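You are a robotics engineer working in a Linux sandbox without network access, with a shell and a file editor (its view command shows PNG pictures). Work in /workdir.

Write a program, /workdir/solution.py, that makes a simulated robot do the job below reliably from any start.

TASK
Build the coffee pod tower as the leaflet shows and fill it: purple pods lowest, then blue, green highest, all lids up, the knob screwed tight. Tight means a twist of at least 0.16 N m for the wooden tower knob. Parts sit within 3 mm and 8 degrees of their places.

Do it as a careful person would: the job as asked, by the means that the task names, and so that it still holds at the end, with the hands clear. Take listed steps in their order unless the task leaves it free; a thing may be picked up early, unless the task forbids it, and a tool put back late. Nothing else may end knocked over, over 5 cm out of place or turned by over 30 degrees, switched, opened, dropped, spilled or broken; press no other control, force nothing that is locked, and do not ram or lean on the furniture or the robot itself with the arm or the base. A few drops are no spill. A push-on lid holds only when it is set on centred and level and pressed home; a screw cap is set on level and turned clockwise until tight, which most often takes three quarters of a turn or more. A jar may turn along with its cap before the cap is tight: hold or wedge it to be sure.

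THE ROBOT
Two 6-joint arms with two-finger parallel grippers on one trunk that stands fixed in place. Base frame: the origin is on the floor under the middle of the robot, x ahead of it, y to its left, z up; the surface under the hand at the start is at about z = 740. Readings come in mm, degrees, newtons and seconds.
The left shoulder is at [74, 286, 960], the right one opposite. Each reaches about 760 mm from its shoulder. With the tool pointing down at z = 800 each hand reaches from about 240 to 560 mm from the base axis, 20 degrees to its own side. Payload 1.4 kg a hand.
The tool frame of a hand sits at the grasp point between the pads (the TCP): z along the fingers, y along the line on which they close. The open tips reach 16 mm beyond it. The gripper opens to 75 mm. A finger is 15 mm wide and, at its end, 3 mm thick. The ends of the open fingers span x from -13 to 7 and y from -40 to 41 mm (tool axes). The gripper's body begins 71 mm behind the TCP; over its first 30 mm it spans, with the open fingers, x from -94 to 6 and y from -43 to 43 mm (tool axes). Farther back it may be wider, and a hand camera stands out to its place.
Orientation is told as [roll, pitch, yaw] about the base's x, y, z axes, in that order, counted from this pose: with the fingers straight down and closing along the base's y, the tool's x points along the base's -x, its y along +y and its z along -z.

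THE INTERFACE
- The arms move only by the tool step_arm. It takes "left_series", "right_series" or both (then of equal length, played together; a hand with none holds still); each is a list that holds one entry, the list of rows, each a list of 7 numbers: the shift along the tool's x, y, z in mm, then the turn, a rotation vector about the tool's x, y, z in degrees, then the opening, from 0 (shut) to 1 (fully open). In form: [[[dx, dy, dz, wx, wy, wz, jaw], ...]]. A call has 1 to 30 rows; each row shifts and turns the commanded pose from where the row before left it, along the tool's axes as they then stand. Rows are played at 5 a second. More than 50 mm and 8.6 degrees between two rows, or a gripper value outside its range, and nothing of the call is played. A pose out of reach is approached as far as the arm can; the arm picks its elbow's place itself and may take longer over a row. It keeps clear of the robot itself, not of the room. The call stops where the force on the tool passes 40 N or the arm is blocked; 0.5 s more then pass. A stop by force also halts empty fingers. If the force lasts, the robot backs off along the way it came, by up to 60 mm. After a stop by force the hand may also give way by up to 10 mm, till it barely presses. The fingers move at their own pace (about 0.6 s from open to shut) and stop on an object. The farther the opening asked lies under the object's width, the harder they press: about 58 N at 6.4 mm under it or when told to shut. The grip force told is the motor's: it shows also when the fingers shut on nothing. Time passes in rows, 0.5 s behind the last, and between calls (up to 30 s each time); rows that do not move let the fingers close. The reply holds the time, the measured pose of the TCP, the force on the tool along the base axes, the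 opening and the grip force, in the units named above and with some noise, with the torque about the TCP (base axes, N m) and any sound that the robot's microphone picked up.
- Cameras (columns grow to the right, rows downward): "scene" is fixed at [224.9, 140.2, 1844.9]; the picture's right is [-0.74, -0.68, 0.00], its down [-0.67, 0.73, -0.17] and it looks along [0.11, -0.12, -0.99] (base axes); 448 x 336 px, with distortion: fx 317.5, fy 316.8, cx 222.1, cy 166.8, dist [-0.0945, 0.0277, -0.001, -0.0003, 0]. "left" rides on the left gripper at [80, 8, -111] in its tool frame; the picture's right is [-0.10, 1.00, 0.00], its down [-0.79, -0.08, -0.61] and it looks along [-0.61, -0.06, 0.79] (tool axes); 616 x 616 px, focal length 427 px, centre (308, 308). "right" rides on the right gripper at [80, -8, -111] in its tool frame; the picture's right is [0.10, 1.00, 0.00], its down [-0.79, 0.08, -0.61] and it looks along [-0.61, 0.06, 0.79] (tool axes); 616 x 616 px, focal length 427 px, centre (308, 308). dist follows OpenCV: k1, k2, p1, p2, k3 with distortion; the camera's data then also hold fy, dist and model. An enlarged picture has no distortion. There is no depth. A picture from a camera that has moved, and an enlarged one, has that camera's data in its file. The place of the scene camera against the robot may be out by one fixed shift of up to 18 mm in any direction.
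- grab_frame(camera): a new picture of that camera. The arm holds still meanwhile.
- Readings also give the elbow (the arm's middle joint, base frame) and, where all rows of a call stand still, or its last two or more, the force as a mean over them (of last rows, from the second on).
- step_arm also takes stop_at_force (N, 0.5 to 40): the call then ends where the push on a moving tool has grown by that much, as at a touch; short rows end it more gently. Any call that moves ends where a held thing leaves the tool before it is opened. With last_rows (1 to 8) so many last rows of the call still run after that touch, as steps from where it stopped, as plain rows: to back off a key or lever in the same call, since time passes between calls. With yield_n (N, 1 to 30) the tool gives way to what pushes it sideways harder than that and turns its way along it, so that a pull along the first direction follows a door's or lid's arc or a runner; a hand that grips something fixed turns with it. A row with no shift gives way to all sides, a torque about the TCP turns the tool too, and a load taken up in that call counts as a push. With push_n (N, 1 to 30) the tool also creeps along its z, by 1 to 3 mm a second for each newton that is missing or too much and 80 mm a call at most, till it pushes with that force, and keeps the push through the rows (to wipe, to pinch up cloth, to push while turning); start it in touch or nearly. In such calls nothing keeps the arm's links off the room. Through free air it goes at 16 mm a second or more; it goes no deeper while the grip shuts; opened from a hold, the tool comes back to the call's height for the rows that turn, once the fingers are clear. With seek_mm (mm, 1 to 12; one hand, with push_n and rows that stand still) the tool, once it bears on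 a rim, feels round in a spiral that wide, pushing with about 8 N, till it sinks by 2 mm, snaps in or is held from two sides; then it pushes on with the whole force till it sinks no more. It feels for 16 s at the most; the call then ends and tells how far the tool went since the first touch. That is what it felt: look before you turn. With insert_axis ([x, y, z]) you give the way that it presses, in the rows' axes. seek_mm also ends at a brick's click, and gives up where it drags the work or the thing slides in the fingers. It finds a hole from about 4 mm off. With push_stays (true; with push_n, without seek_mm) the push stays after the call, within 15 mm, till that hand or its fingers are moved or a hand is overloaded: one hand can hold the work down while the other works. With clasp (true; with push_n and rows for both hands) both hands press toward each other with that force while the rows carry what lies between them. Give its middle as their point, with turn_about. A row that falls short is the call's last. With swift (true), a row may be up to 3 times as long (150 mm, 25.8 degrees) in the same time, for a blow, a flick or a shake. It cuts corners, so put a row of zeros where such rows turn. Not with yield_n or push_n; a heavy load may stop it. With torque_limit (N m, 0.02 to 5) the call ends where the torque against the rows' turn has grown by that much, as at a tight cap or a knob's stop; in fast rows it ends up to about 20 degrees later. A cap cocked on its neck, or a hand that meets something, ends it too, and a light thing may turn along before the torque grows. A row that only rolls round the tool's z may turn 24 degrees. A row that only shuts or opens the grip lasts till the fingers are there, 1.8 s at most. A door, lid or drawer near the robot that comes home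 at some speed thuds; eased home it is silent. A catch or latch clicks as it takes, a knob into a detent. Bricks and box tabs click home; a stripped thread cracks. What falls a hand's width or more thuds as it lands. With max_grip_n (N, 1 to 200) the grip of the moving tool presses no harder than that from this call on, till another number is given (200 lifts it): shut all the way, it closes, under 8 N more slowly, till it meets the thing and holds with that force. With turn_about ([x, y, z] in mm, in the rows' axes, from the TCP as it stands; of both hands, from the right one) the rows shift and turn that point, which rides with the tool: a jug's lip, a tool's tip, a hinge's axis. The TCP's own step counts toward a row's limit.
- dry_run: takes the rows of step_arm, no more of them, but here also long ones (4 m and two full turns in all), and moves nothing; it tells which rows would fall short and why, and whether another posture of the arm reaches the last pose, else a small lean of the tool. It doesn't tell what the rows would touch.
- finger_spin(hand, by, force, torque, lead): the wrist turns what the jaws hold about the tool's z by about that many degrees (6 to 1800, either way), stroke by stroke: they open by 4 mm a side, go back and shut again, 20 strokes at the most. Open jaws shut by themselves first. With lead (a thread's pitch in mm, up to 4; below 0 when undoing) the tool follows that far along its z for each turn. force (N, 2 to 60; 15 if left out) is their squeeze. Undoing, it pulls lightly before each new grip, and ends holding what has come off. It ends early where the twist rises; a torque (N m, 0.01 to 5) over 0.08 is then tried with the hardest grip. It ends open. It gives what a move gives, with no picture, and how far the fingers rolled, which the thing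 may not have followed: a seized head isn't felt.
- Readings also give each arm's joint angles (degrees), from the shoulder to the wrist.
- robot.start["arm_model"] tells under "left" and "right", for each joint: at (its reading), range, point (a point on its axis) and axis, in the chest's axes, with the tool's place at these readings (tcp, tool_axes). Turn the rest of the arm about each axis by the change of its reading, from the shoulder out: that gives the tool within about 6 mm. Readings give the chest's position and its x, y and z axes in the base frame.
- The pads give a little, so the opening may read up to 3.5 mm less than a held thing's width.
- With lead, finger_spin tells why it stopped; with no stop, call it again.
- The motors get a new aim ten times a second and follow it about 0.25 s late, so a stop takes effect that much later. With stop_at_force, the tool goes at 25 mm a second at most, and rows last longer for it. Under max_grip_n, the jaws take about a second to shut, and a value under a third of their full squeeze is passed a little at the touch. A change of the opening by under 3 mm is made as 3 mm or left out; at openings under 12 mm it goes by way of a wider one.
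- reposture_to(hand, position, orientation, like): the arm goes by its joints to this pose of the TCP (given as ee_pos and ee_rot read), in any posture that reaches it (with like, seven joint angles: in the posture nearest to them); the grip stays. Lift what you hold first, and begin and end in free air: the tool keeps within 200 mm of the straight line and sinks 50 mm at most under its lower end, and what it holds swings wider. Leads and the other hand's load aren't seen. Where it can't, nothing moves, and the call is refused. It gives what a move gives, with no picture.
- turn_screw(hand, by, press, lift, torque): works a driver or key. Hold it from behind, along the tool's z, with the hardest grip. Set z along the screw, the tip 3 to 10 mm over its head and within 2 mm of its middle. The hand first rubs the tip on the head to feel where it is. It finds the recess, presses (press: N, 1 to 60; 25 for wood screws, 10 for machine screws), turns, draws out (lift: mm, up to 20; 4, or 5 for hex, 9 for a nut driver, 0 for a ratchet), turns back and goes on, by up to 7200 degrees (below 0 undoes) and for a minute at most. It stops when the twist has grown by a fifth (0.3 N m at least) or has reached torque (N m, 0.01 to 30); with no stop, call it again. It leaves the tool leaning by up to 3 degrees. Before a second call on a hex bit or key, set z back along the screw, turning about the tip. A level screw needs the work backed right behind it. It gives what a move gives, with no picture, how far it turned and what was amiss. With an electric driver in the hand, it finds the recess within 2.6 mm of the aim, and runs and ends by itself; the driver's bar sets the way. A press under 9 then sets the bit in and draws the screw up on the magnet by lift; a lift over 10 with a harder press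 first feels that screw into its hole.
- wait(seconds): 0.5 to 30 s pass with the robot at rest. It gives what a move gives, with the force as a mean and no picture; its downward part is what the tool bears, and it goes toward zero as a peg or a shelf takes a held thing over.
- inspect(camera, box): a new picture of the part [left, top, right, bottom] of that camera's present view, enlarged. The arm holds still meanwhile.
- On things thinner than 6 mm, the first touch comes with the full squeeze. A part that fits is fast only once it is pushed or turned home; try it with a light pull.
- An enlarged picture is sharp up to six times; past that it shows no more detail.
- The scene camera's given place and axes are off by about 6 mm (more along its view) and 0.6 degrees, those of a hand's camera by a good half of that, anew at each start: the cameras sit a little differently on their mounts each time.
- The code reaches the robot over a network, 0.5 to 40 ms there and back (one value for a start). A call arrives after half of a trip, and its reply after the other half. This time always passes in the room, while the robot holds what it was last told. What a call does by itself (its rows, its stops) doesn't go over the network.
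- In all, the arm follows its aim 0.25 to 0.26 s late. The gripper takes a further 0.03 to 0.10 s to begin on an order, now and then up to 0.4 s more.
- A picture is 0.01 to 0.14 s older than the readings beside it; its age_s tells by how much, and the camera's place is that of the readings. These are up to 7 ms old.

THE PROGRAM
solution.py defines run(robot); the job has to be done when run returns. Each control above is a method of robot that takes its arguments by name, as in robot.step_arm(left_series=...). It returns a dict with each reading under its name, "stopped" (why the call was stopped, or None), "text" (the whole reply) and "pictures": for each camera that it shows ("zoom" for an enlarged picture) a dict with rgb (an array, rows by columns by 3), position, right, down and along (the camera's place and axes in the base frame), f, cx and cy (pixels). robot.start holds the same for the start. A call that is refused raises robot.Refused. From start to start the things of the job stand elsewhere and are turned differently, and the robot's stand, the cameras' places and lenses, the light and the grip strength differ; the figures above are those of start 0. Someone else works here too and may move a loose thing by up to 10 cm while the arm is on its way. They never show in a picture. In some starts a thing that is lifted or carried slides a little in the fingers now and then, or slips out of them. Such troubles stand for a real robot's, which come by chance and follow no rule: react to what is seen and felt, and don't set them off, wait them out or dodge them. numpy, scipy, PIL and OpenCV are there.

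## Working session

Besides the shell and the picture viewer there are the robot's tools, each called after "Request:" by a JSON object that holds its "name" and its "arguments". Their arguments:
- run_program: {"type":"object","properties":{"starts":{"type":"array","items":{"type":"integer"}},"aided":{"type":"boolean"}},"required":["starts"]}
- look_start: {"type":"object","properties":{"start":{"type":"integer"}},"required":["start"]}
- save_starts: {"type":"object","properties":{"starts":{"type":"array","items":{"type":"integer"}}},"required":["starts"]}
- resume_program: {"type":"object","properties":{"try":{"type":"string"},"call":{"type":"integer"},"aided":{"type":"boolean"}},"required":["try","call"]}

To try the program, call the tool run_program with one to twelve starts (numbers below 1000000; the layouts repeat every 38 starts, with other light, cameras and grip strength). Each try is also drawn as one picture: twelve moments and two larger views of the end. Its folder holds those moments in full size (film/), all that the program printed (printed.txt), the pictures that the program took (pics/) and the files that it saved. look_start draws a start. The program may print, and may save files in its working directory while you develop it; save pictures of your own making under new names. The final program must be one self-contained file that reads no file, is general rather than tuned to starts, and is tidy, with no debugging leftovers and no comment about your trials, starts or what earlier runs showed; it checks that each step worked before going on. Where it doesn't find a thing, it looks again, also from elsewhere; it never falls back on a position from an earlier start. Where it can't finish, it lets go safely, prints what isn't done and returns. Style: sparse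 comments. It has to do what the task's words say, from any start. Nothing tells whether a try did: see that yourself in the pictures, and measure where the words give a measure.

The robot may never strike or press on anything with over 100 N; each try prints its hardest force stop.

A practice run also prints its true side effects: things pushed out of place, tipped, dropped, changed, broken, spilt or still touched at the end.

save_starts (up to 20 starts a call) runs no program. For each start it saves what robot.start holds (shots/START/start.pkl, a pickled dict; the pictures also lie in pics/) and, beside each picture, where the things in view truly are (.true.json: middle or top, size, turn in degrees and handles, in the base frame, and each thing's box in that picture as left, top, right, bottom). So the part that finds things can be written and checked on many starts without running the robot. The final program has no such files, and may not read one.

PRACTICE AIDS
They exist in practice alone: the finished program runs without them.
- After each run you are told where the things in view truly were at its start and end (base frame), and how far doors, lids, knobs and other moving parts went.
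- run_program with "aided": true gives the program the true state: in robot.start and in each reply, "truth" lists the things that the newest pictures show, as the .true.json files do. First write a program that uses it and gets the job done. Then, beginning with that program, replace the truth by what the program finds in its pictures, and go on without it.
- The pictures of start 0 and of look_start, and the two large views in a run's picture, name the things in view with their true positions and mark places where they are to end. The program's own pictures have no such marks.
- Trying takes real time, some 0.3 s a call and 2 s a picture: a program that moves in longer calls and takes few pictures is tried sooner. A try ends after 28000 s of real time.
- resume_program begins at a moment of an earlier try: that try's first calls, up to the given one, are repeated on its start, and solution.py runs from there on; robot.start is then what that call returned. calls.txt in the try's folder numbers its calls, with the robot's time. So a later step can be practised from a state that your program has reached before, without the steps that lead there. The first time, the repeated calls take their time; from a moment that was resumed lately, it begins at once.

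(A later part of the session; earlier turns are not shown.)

View /tmp/endA.png

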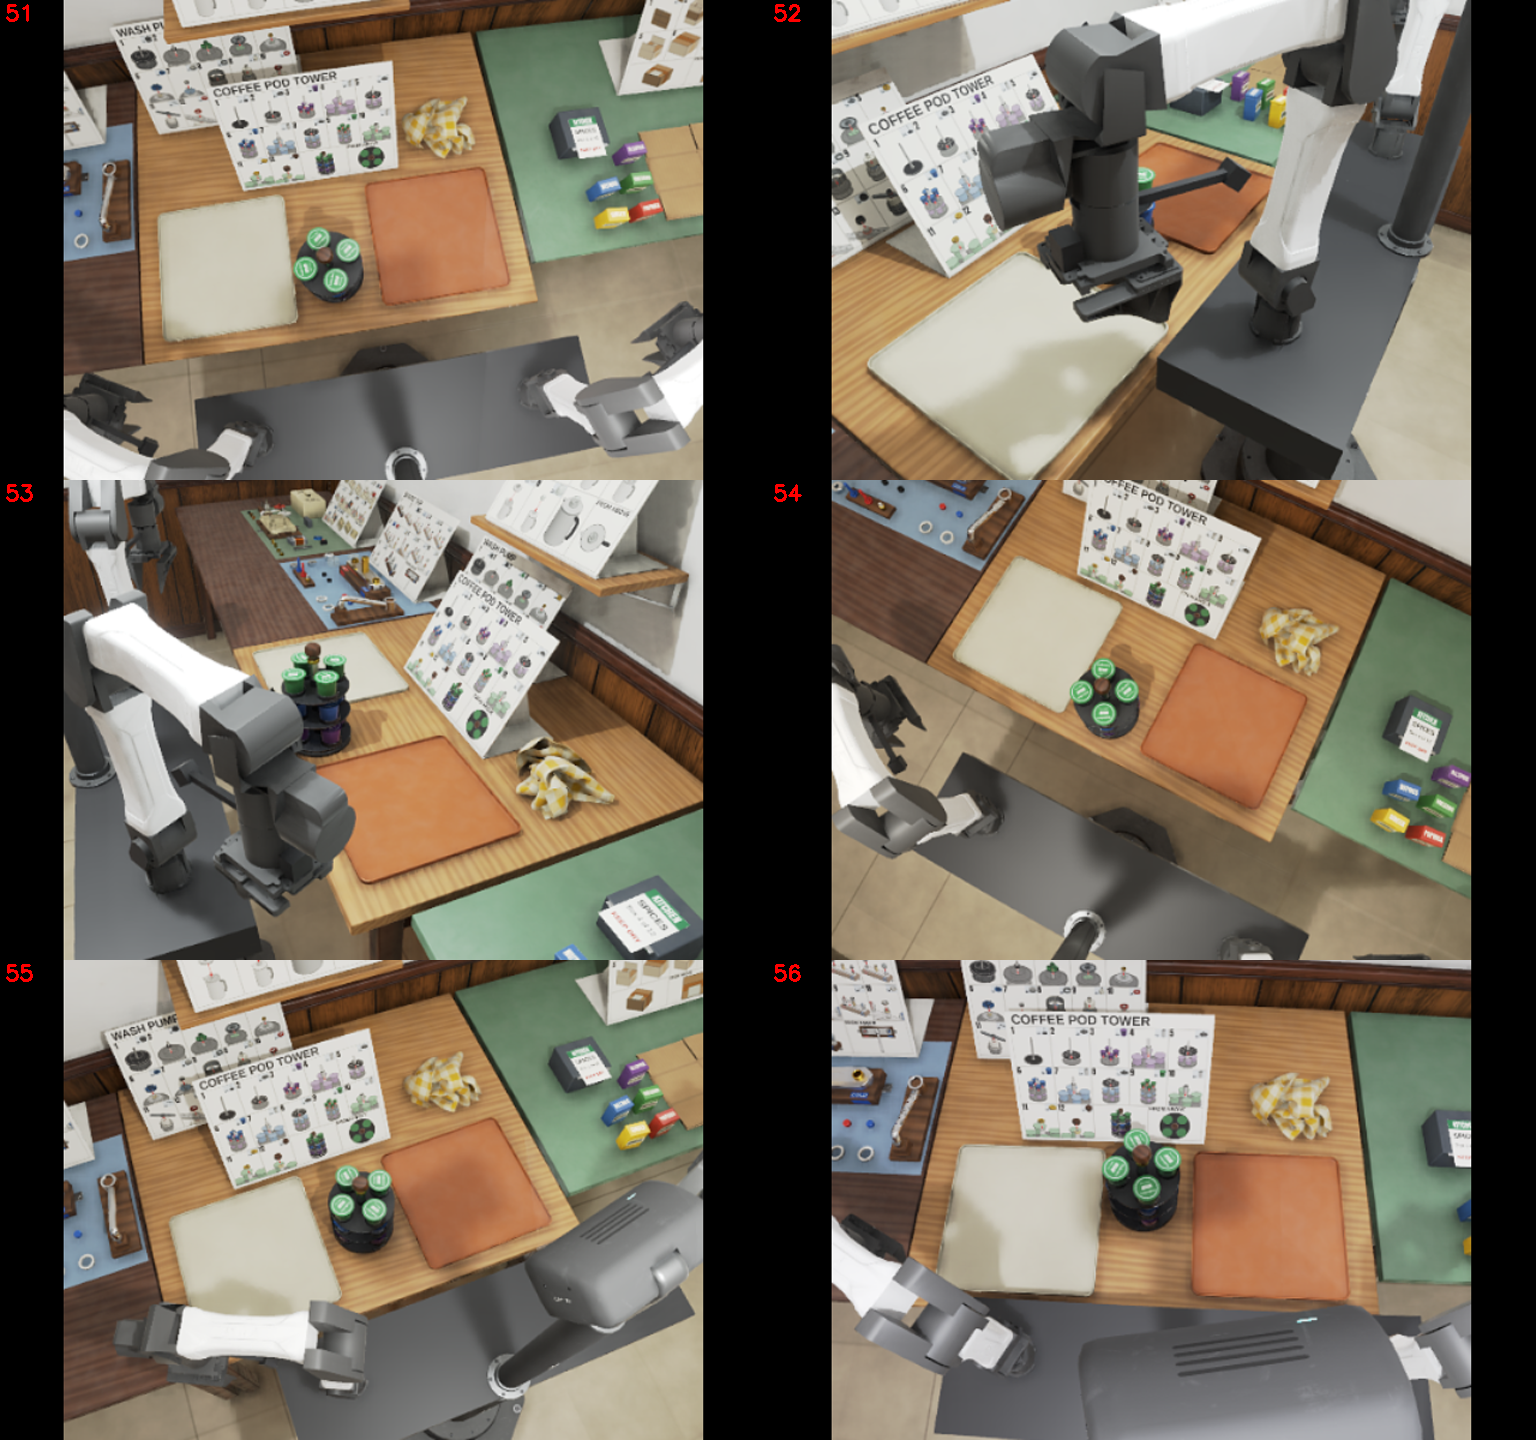

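View /tmp/endB.png

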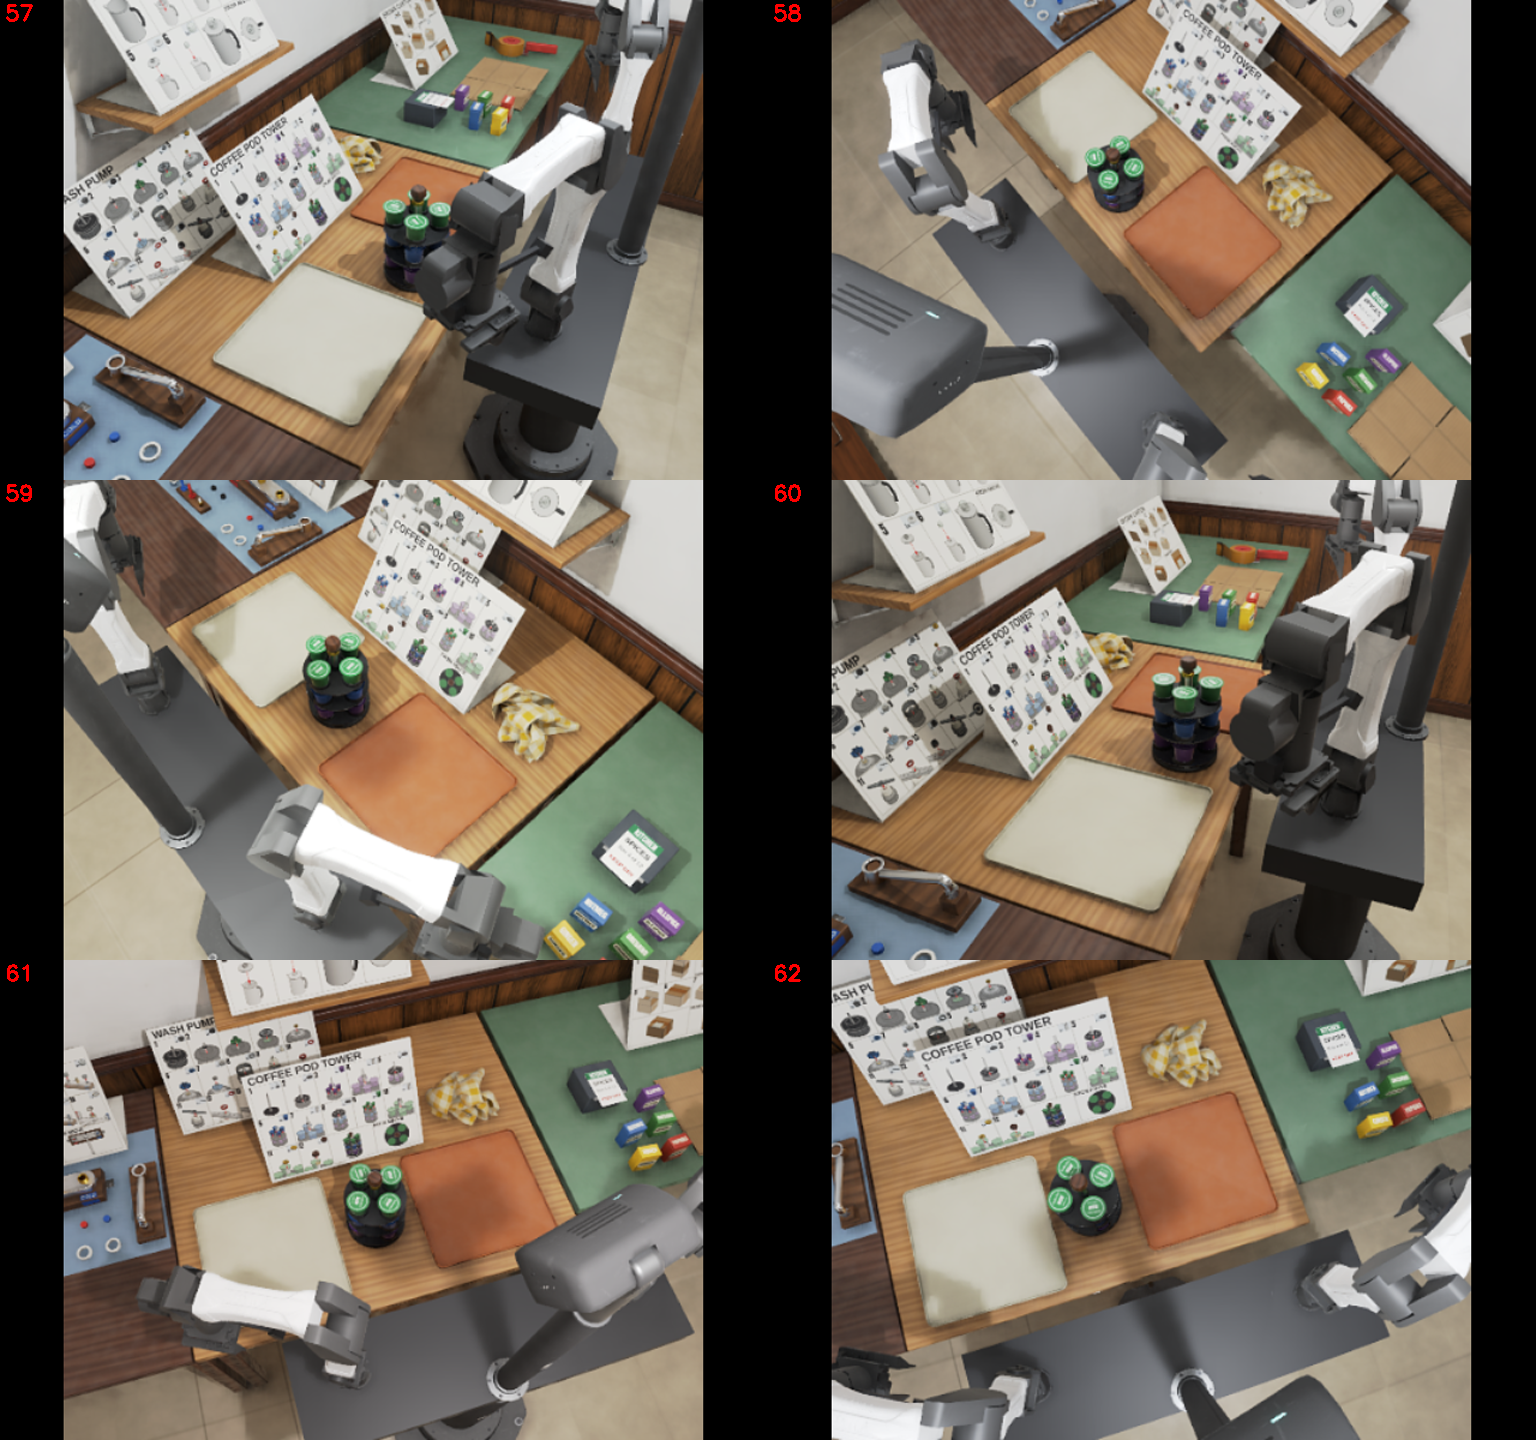

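View /tmp/last.png

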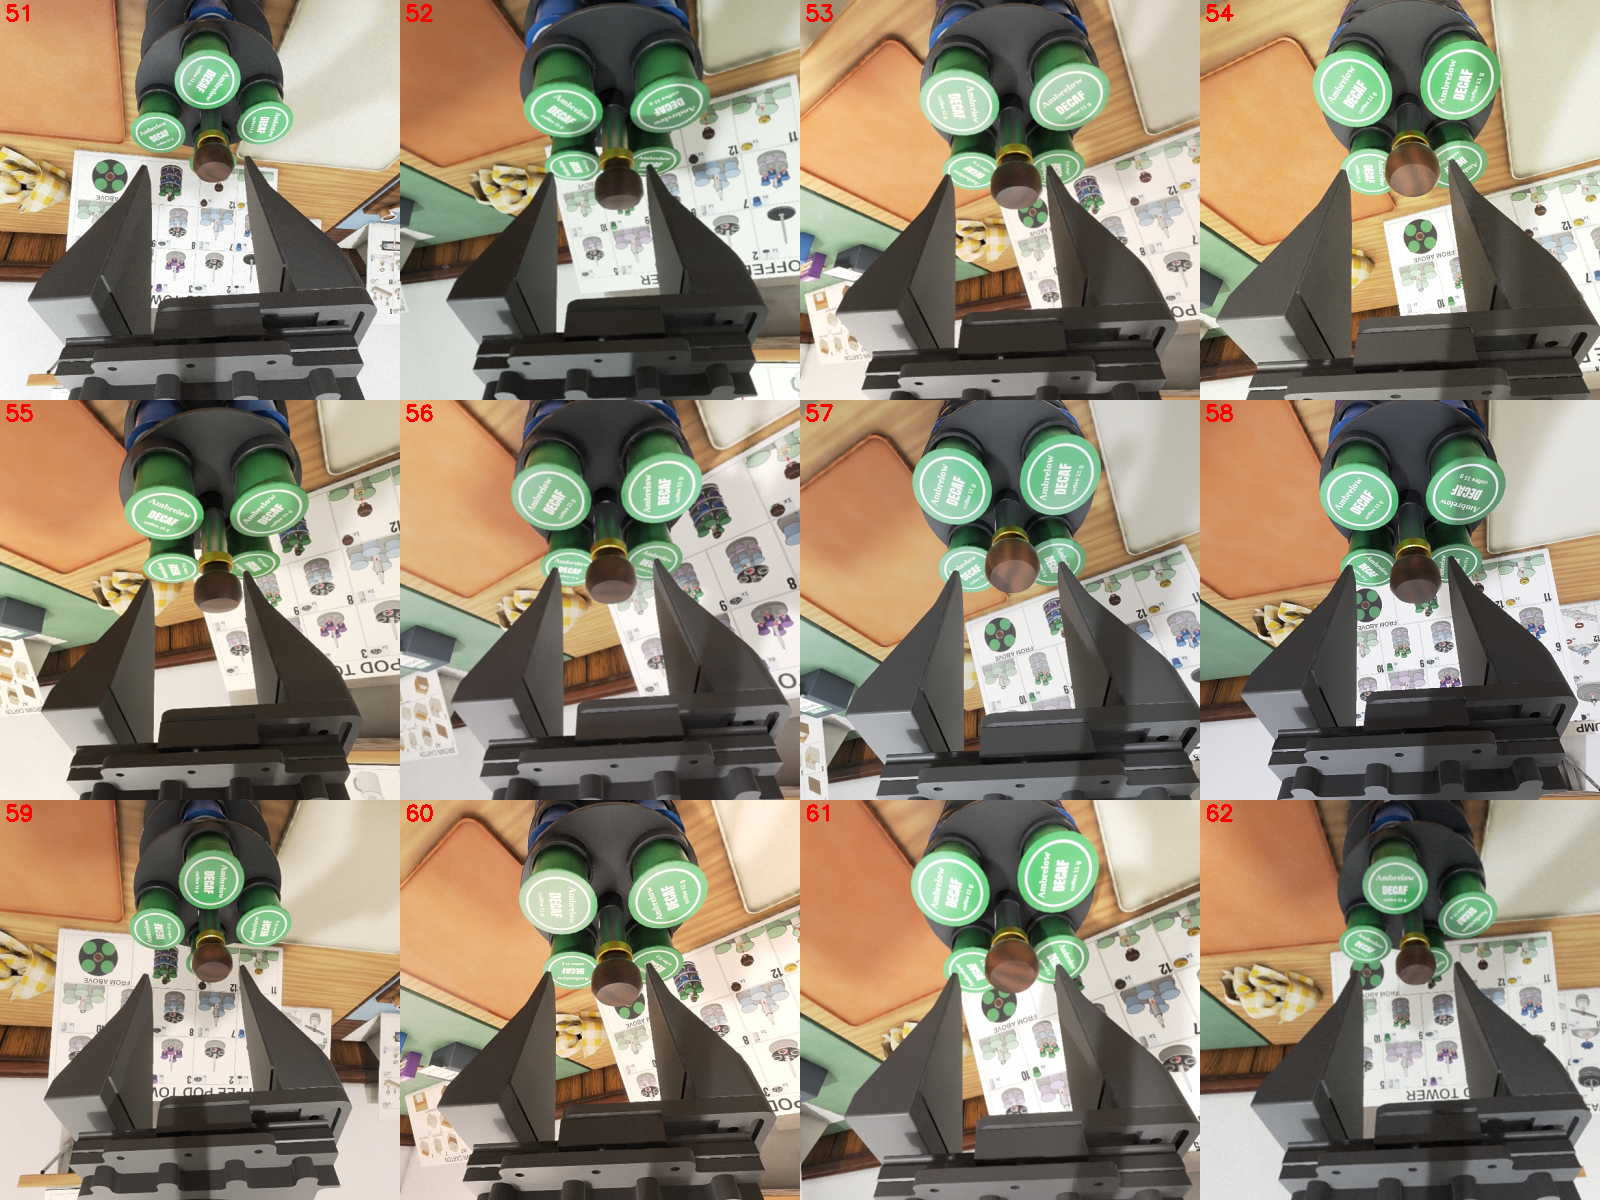

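```bash
cd /workdir; tail -45 runs/041_start57/calls.txt | cut -c1-260; grep -n "def tighten" -A60 solution.py | head -110; wc solution.py
```

```text
1936 2224.9 s step_arm
1937 2225.8 s step_arm
1938 2228.3 s step_arm
1939 2229.3 s step_arm
1940 2230.2 s step_arm
1941 2231.1 s step_arm
1942 2232.3 s step_arm
1943 2233.5 s step_arm
1944 2234.2 s step_arm
1945 2235.0 s step_arm
1946 2235.7 s step_arm
1947 2235.7 s grab_frame
1948 2236.9 s step_arm
1949 2237.7 s step_arm
1950 2238.8 s step_arm
1951 2239.8 s step_arm
1952 2240.7 s step_arm
1953 2241.6 s step_arm
1954 2242.6 s step_arm
1955 2243.5 s step_arm
1956 2244.4 s step_arm
1957 2245.4 s step_arm
1958 2246.3 s step_arm
1959 2247.2 s step_arm
1960 2248.2 s step_arm
1961 2249.1 s step_arm
1962 2250.0 s step_arm
1963 2251.0 s step_arm
1964 2251.9 s step_arm
1965 2252.8 s step_arm
1966 2253.8 s step_arm
1967 2254.9 s step_arm
1968 2256.1 s step_arm
1969 2256.8 s step_arm
1970 2257.6 s step_arm
1971 2258.3 s step_arm
1972 2259.0 s step_arm
1973 2259.8 s step_arm
1974 2259.8 s grab_frame
1975 2261.1 s step_arm
1976 2261.9 s reposture_to
1977 2265.1 s step_arm
1978 2265.8 s step_arm
1979 2265.8 s grab_frame
1980 2279.8 s step_arm
1983:    def tighten(self):
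1984-        """Turns the knob clockwise, stroke by stroke, till it is down and twice withstands the twist."""
1985-        arm, knob = self.left, next(thing for thing in self.tower if thing.kind == 'knob')
1986-        twists = np.linspace(60, -60, 31)
1987-        arcs = np.array([stances(knob.point(23), (1, 0, 0), bearing(knob.p - arm.base) + twists, tilt) for tilt in (-10, -15, -20, -25, -30)])
1988-        reach = np.minimum(arm.reach(lifted(arcs, 12)), arm.reach(lifted(arcs, 32)) + 2) > 4
1989-        k = np.argmax(reach.sum(1))
1990-        arc = arcs[k][reach[k]]
1991-        if len(arc) < 8:
1992-            raise Trouble('the knob is out of reach')
1993-        arm.grip(50, 200)
1994-        self.move(arm, lifted(arc[0], 32))
1995-        height, firm = 7., 0
1996-        for _ in range(40):
1997-            arm.trim(1.2, True, 4)
1998-            view = self.look(arm)
1999-            shift = self.align(view, knob)
2000-            fitted, _, share = view.follow(knob.moved(knob.p + shift + height * UP), (1, 1, 2, 1, 1, .01), painted=False)
2001-            if share > .5:
2002-                height = np.clip(fitted.p[2] - knob.p[2] - shift[2], 0, 9)
2003-            self.tight = firm >= 2 and height < 3
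2004-            if self.tight or firm > 4:
2005-                break
2006-            way = arc + [*shift + (height - 4) * UP, 0, 0]
2007-            arm.sink(*pose(way[0]))
2008-            arm.trim()
2009-            try:
2010-                if abs(arm.grip(0, 200) - GRASP['knob'].width) > 3:
2011-                    self.doubt = True
2012-                    raise Trouble('the knob is not between the fingers')
2013-                firm = firm + 1 if self.stroke(arm, lifted(way[1:], arm.stance()[2] - way[0, 2] - 2)) else 0
2014-            finally:
2015-                arm.grip(50)
2016-            done = np.abs(wrap(way[:, 3] - arm.stance()[3])).argmin()
2017-            arm.play(arm.solve(*pose(lifted(way[:done + 1:2][::-1], 4))))
2018-        arm.go(*pose(lifted(arc[0], 32)))
2019-        self.doubt = True
2020-        if not self.tight:
2021-            self.patience -= PATIENCE / 3
2022-            raise Trouble('the knob does not go down and get tight')
2023-
2024-    def locate(self):
2025-        """Finds the tower again where it may have been pushed, and looks whether its top pods are still there."""
2026-        top = self.top()
2027-        if top[0].kind == 'foot':
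2028-            self.loose, self.tower, self.doubt = self.loose + self.tower, [], False
2029-            return
2030-        for wishes in ((0, -10, 240), (40, -10, 290), (-40, -10, 350)):
2031-            view = self.look(self.left, top[0].point(20), *wishes)
2032-            view.things, best, least = [], None, .5
2033-            for p in [top[0].p] + view.spot('disc', top[0].p[2], top[0].p, 130)[:2]:
2034-                for yaw in (0, 10, -10, 20, -20, 30, -30, 40, -40):
2035-                    if least < .7:
2036-                        group = [thing.seen_from(top[0].p, np.eye(3)).set_in(p, turn(2, rad(yaw))) for thing in top]
2037-                        view.things = view.fit(group, (5, 5, .5, .05, .05, 5), (9, 5, 3, 2))
2038-                        seen, share = np.transpose([view.match(thing) for thing in view.things])
2039-                        if seen @ share > least * seen.sum():
2040-                            best, least = view.things, seen @ share / seen.sum()
2041-            if best:
2042-                view.things = best
2043-                self.shift_tower(top[0], best[0])
  2121  13191 104643 solution.py
```

```bash
cd /workdir; grep -nE "truth|open\(|pickle|imwrite|imread|np\.load|np\.save" solution.py; grep -n "#" solution.py | cut -c1-170; for s in 51 52 53 54 55 56 57 58 59 60 61 62; do cmp solution.py runs/041_start$s/solution.py && echo -n "same "; done
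```

```text
108:    # Joint offsets, base shift, base tilt, camera shift, camera turn, sag of joints 2 to 5.
240:            # Friction alone can swallow part of a long step; a short one tells.
280:# Outlines as (radius, height) from the bottom up.
541:# The fingers' red, green and blue in a picture without a colour cast.
547:# Radius and height of the circle by which each kind is spotted.
549:# Circles on which a kind's colour is read, and its range of hue, saturation and value.
558:# How far a fit may shift (mm) and turn (degrees) a thing that stands on the table.
564:# The same for a thing that lies anyhow: when it's first seen, and later on.
1207:# How a part is held: the height on it, the tool's point there, opening, force, the part's width and the tool's tilts.
1216:# A part that is only shifted on the table may be taken with more tilts.
1218:# A fallen part is taken across its axis with a tilt that leaves room to swing it up.
1230:# Bearing, radius, twist and tilt of the first pictures, all taken from above the post.
1233:# Outward and sideways shifts by which a part feels for its hole.
1235:# Outward shifts, sideways shifts and twists that ease a part over the post's taper, and tips that free it where it jams.
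1238:# How a load may have sunk, tipped and turned in the fingers.
1240:# How far a seated part may seem to be aside, too high and tipped.
1242:# How far a fit may shift and turn a part that has been put in.
1300:        # A part that has been let go, dropped or missed is unseen till a picture shows it again.
1308:    # What is known
1362:    # Moving and looking
1511:    # Planning
1521:            # The post ends in the hand before a sleeve is down; from there the sleeve slides.
1584:    # Handling
1649:            # Right over the post, the camera would see little more than its tip.
1833:            # A picture tells least about the distance along its line of sight.
1837:                # A tier has play on the post, so its turn tells nothing of the post's.
1866:    # The foot
1903:            # The arm may count as blocked when the foot lands.
1938:    # The steps
same same same same same same same same same same same same 
```

```bash
cd /workdir; sed -n 1955,1982p solution.py; sed -n 2075,2121p solution.py
```

```text
    def add(self, name):
        targets = self.places(name)
        things = [thing for thing in self.loose if str(thing) == name]
        if not things:
            return self.hunt(targets[0])
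        things = [thing for thing in things if thing.p[2] > TABLE + 12] or things
        plan = min((self.plan(thing, targets) for thing in things), key=lambda plan: plan.cost + apart(plan.thing.p, self.site) / 150)
        if plan.arm and self.misses % 3 < 2:
            self.take(plan)
            return self.put(plan.arm, targets, True)
        things.sort(key=lambda thing: apart(thing.p, self.site))
        if not self.shift(things, targets):
            self.misses += 1
            self.make_room(things[0])

    def stroke(self, arm, way):
        """Turns the knob along the way, and where it gets stiff, on degree by degree; tells whether it withstood the twist."""
        with suppress(Trouble):
            arm.play(arm.solve(*pose(way)), torque_limit=.2)
            return False
        p, R = arm.tool(arm.goal)
        for angle in range(1, 21):
            arm.play([arm.solve(p, turn(2, -rad(angle)) @ R)], rest=1)
            if arm.twist() > TIGHT:
                return True
        return False

            self.tighten()

    def build(self):
        height = 0
        while self.due() or self.doubt or not self.tight:
            if len(self.tower) > height:
                height, self.patience, self.left.shunned, self.right.shunned = len(self.tower), PATIENCE, [], []
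            self.patience -= 1
            if self.patience < 0:
                raise Trouble('it gets no further')
            try:
                self.step()
            except (Trouble, self.robot.Refused) as trouble:
                print(f'Trying again: {trouble}')

    def work(self):
        self.explore()
        self.choose_site()
        self.build()

    def let_go(self, arm):
        """Lays the load down, or else lowers it till something bears it."""
        with suppress(Trouble):
            self.lay(arm)
        if self.holds(arm):
            p, R = arm.tool(arm.goal)
            with suppress(Trouble):
                arm.sink(at(p, TABLE), R)
            arm.load = None
            arm.grip(arm.opening() + 12)
            arm.go(p, R)

    def withdraw(self):
        for arm in list(self.out):
            with suppress(Trouble, self.robot.Refused):
                if self.holds(arm):
                    self.let_go(arm)
                self.park(arm)


def run(robot):
    job = Job(robot)
    try:
        job.work()
    except Exception as reason:
        print(f'Not finished ({reason}). Still to do: {", ".join(job.due() + ["the last look" if job.tight else "tightening the knob"])}')
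    job.withdraw()
```

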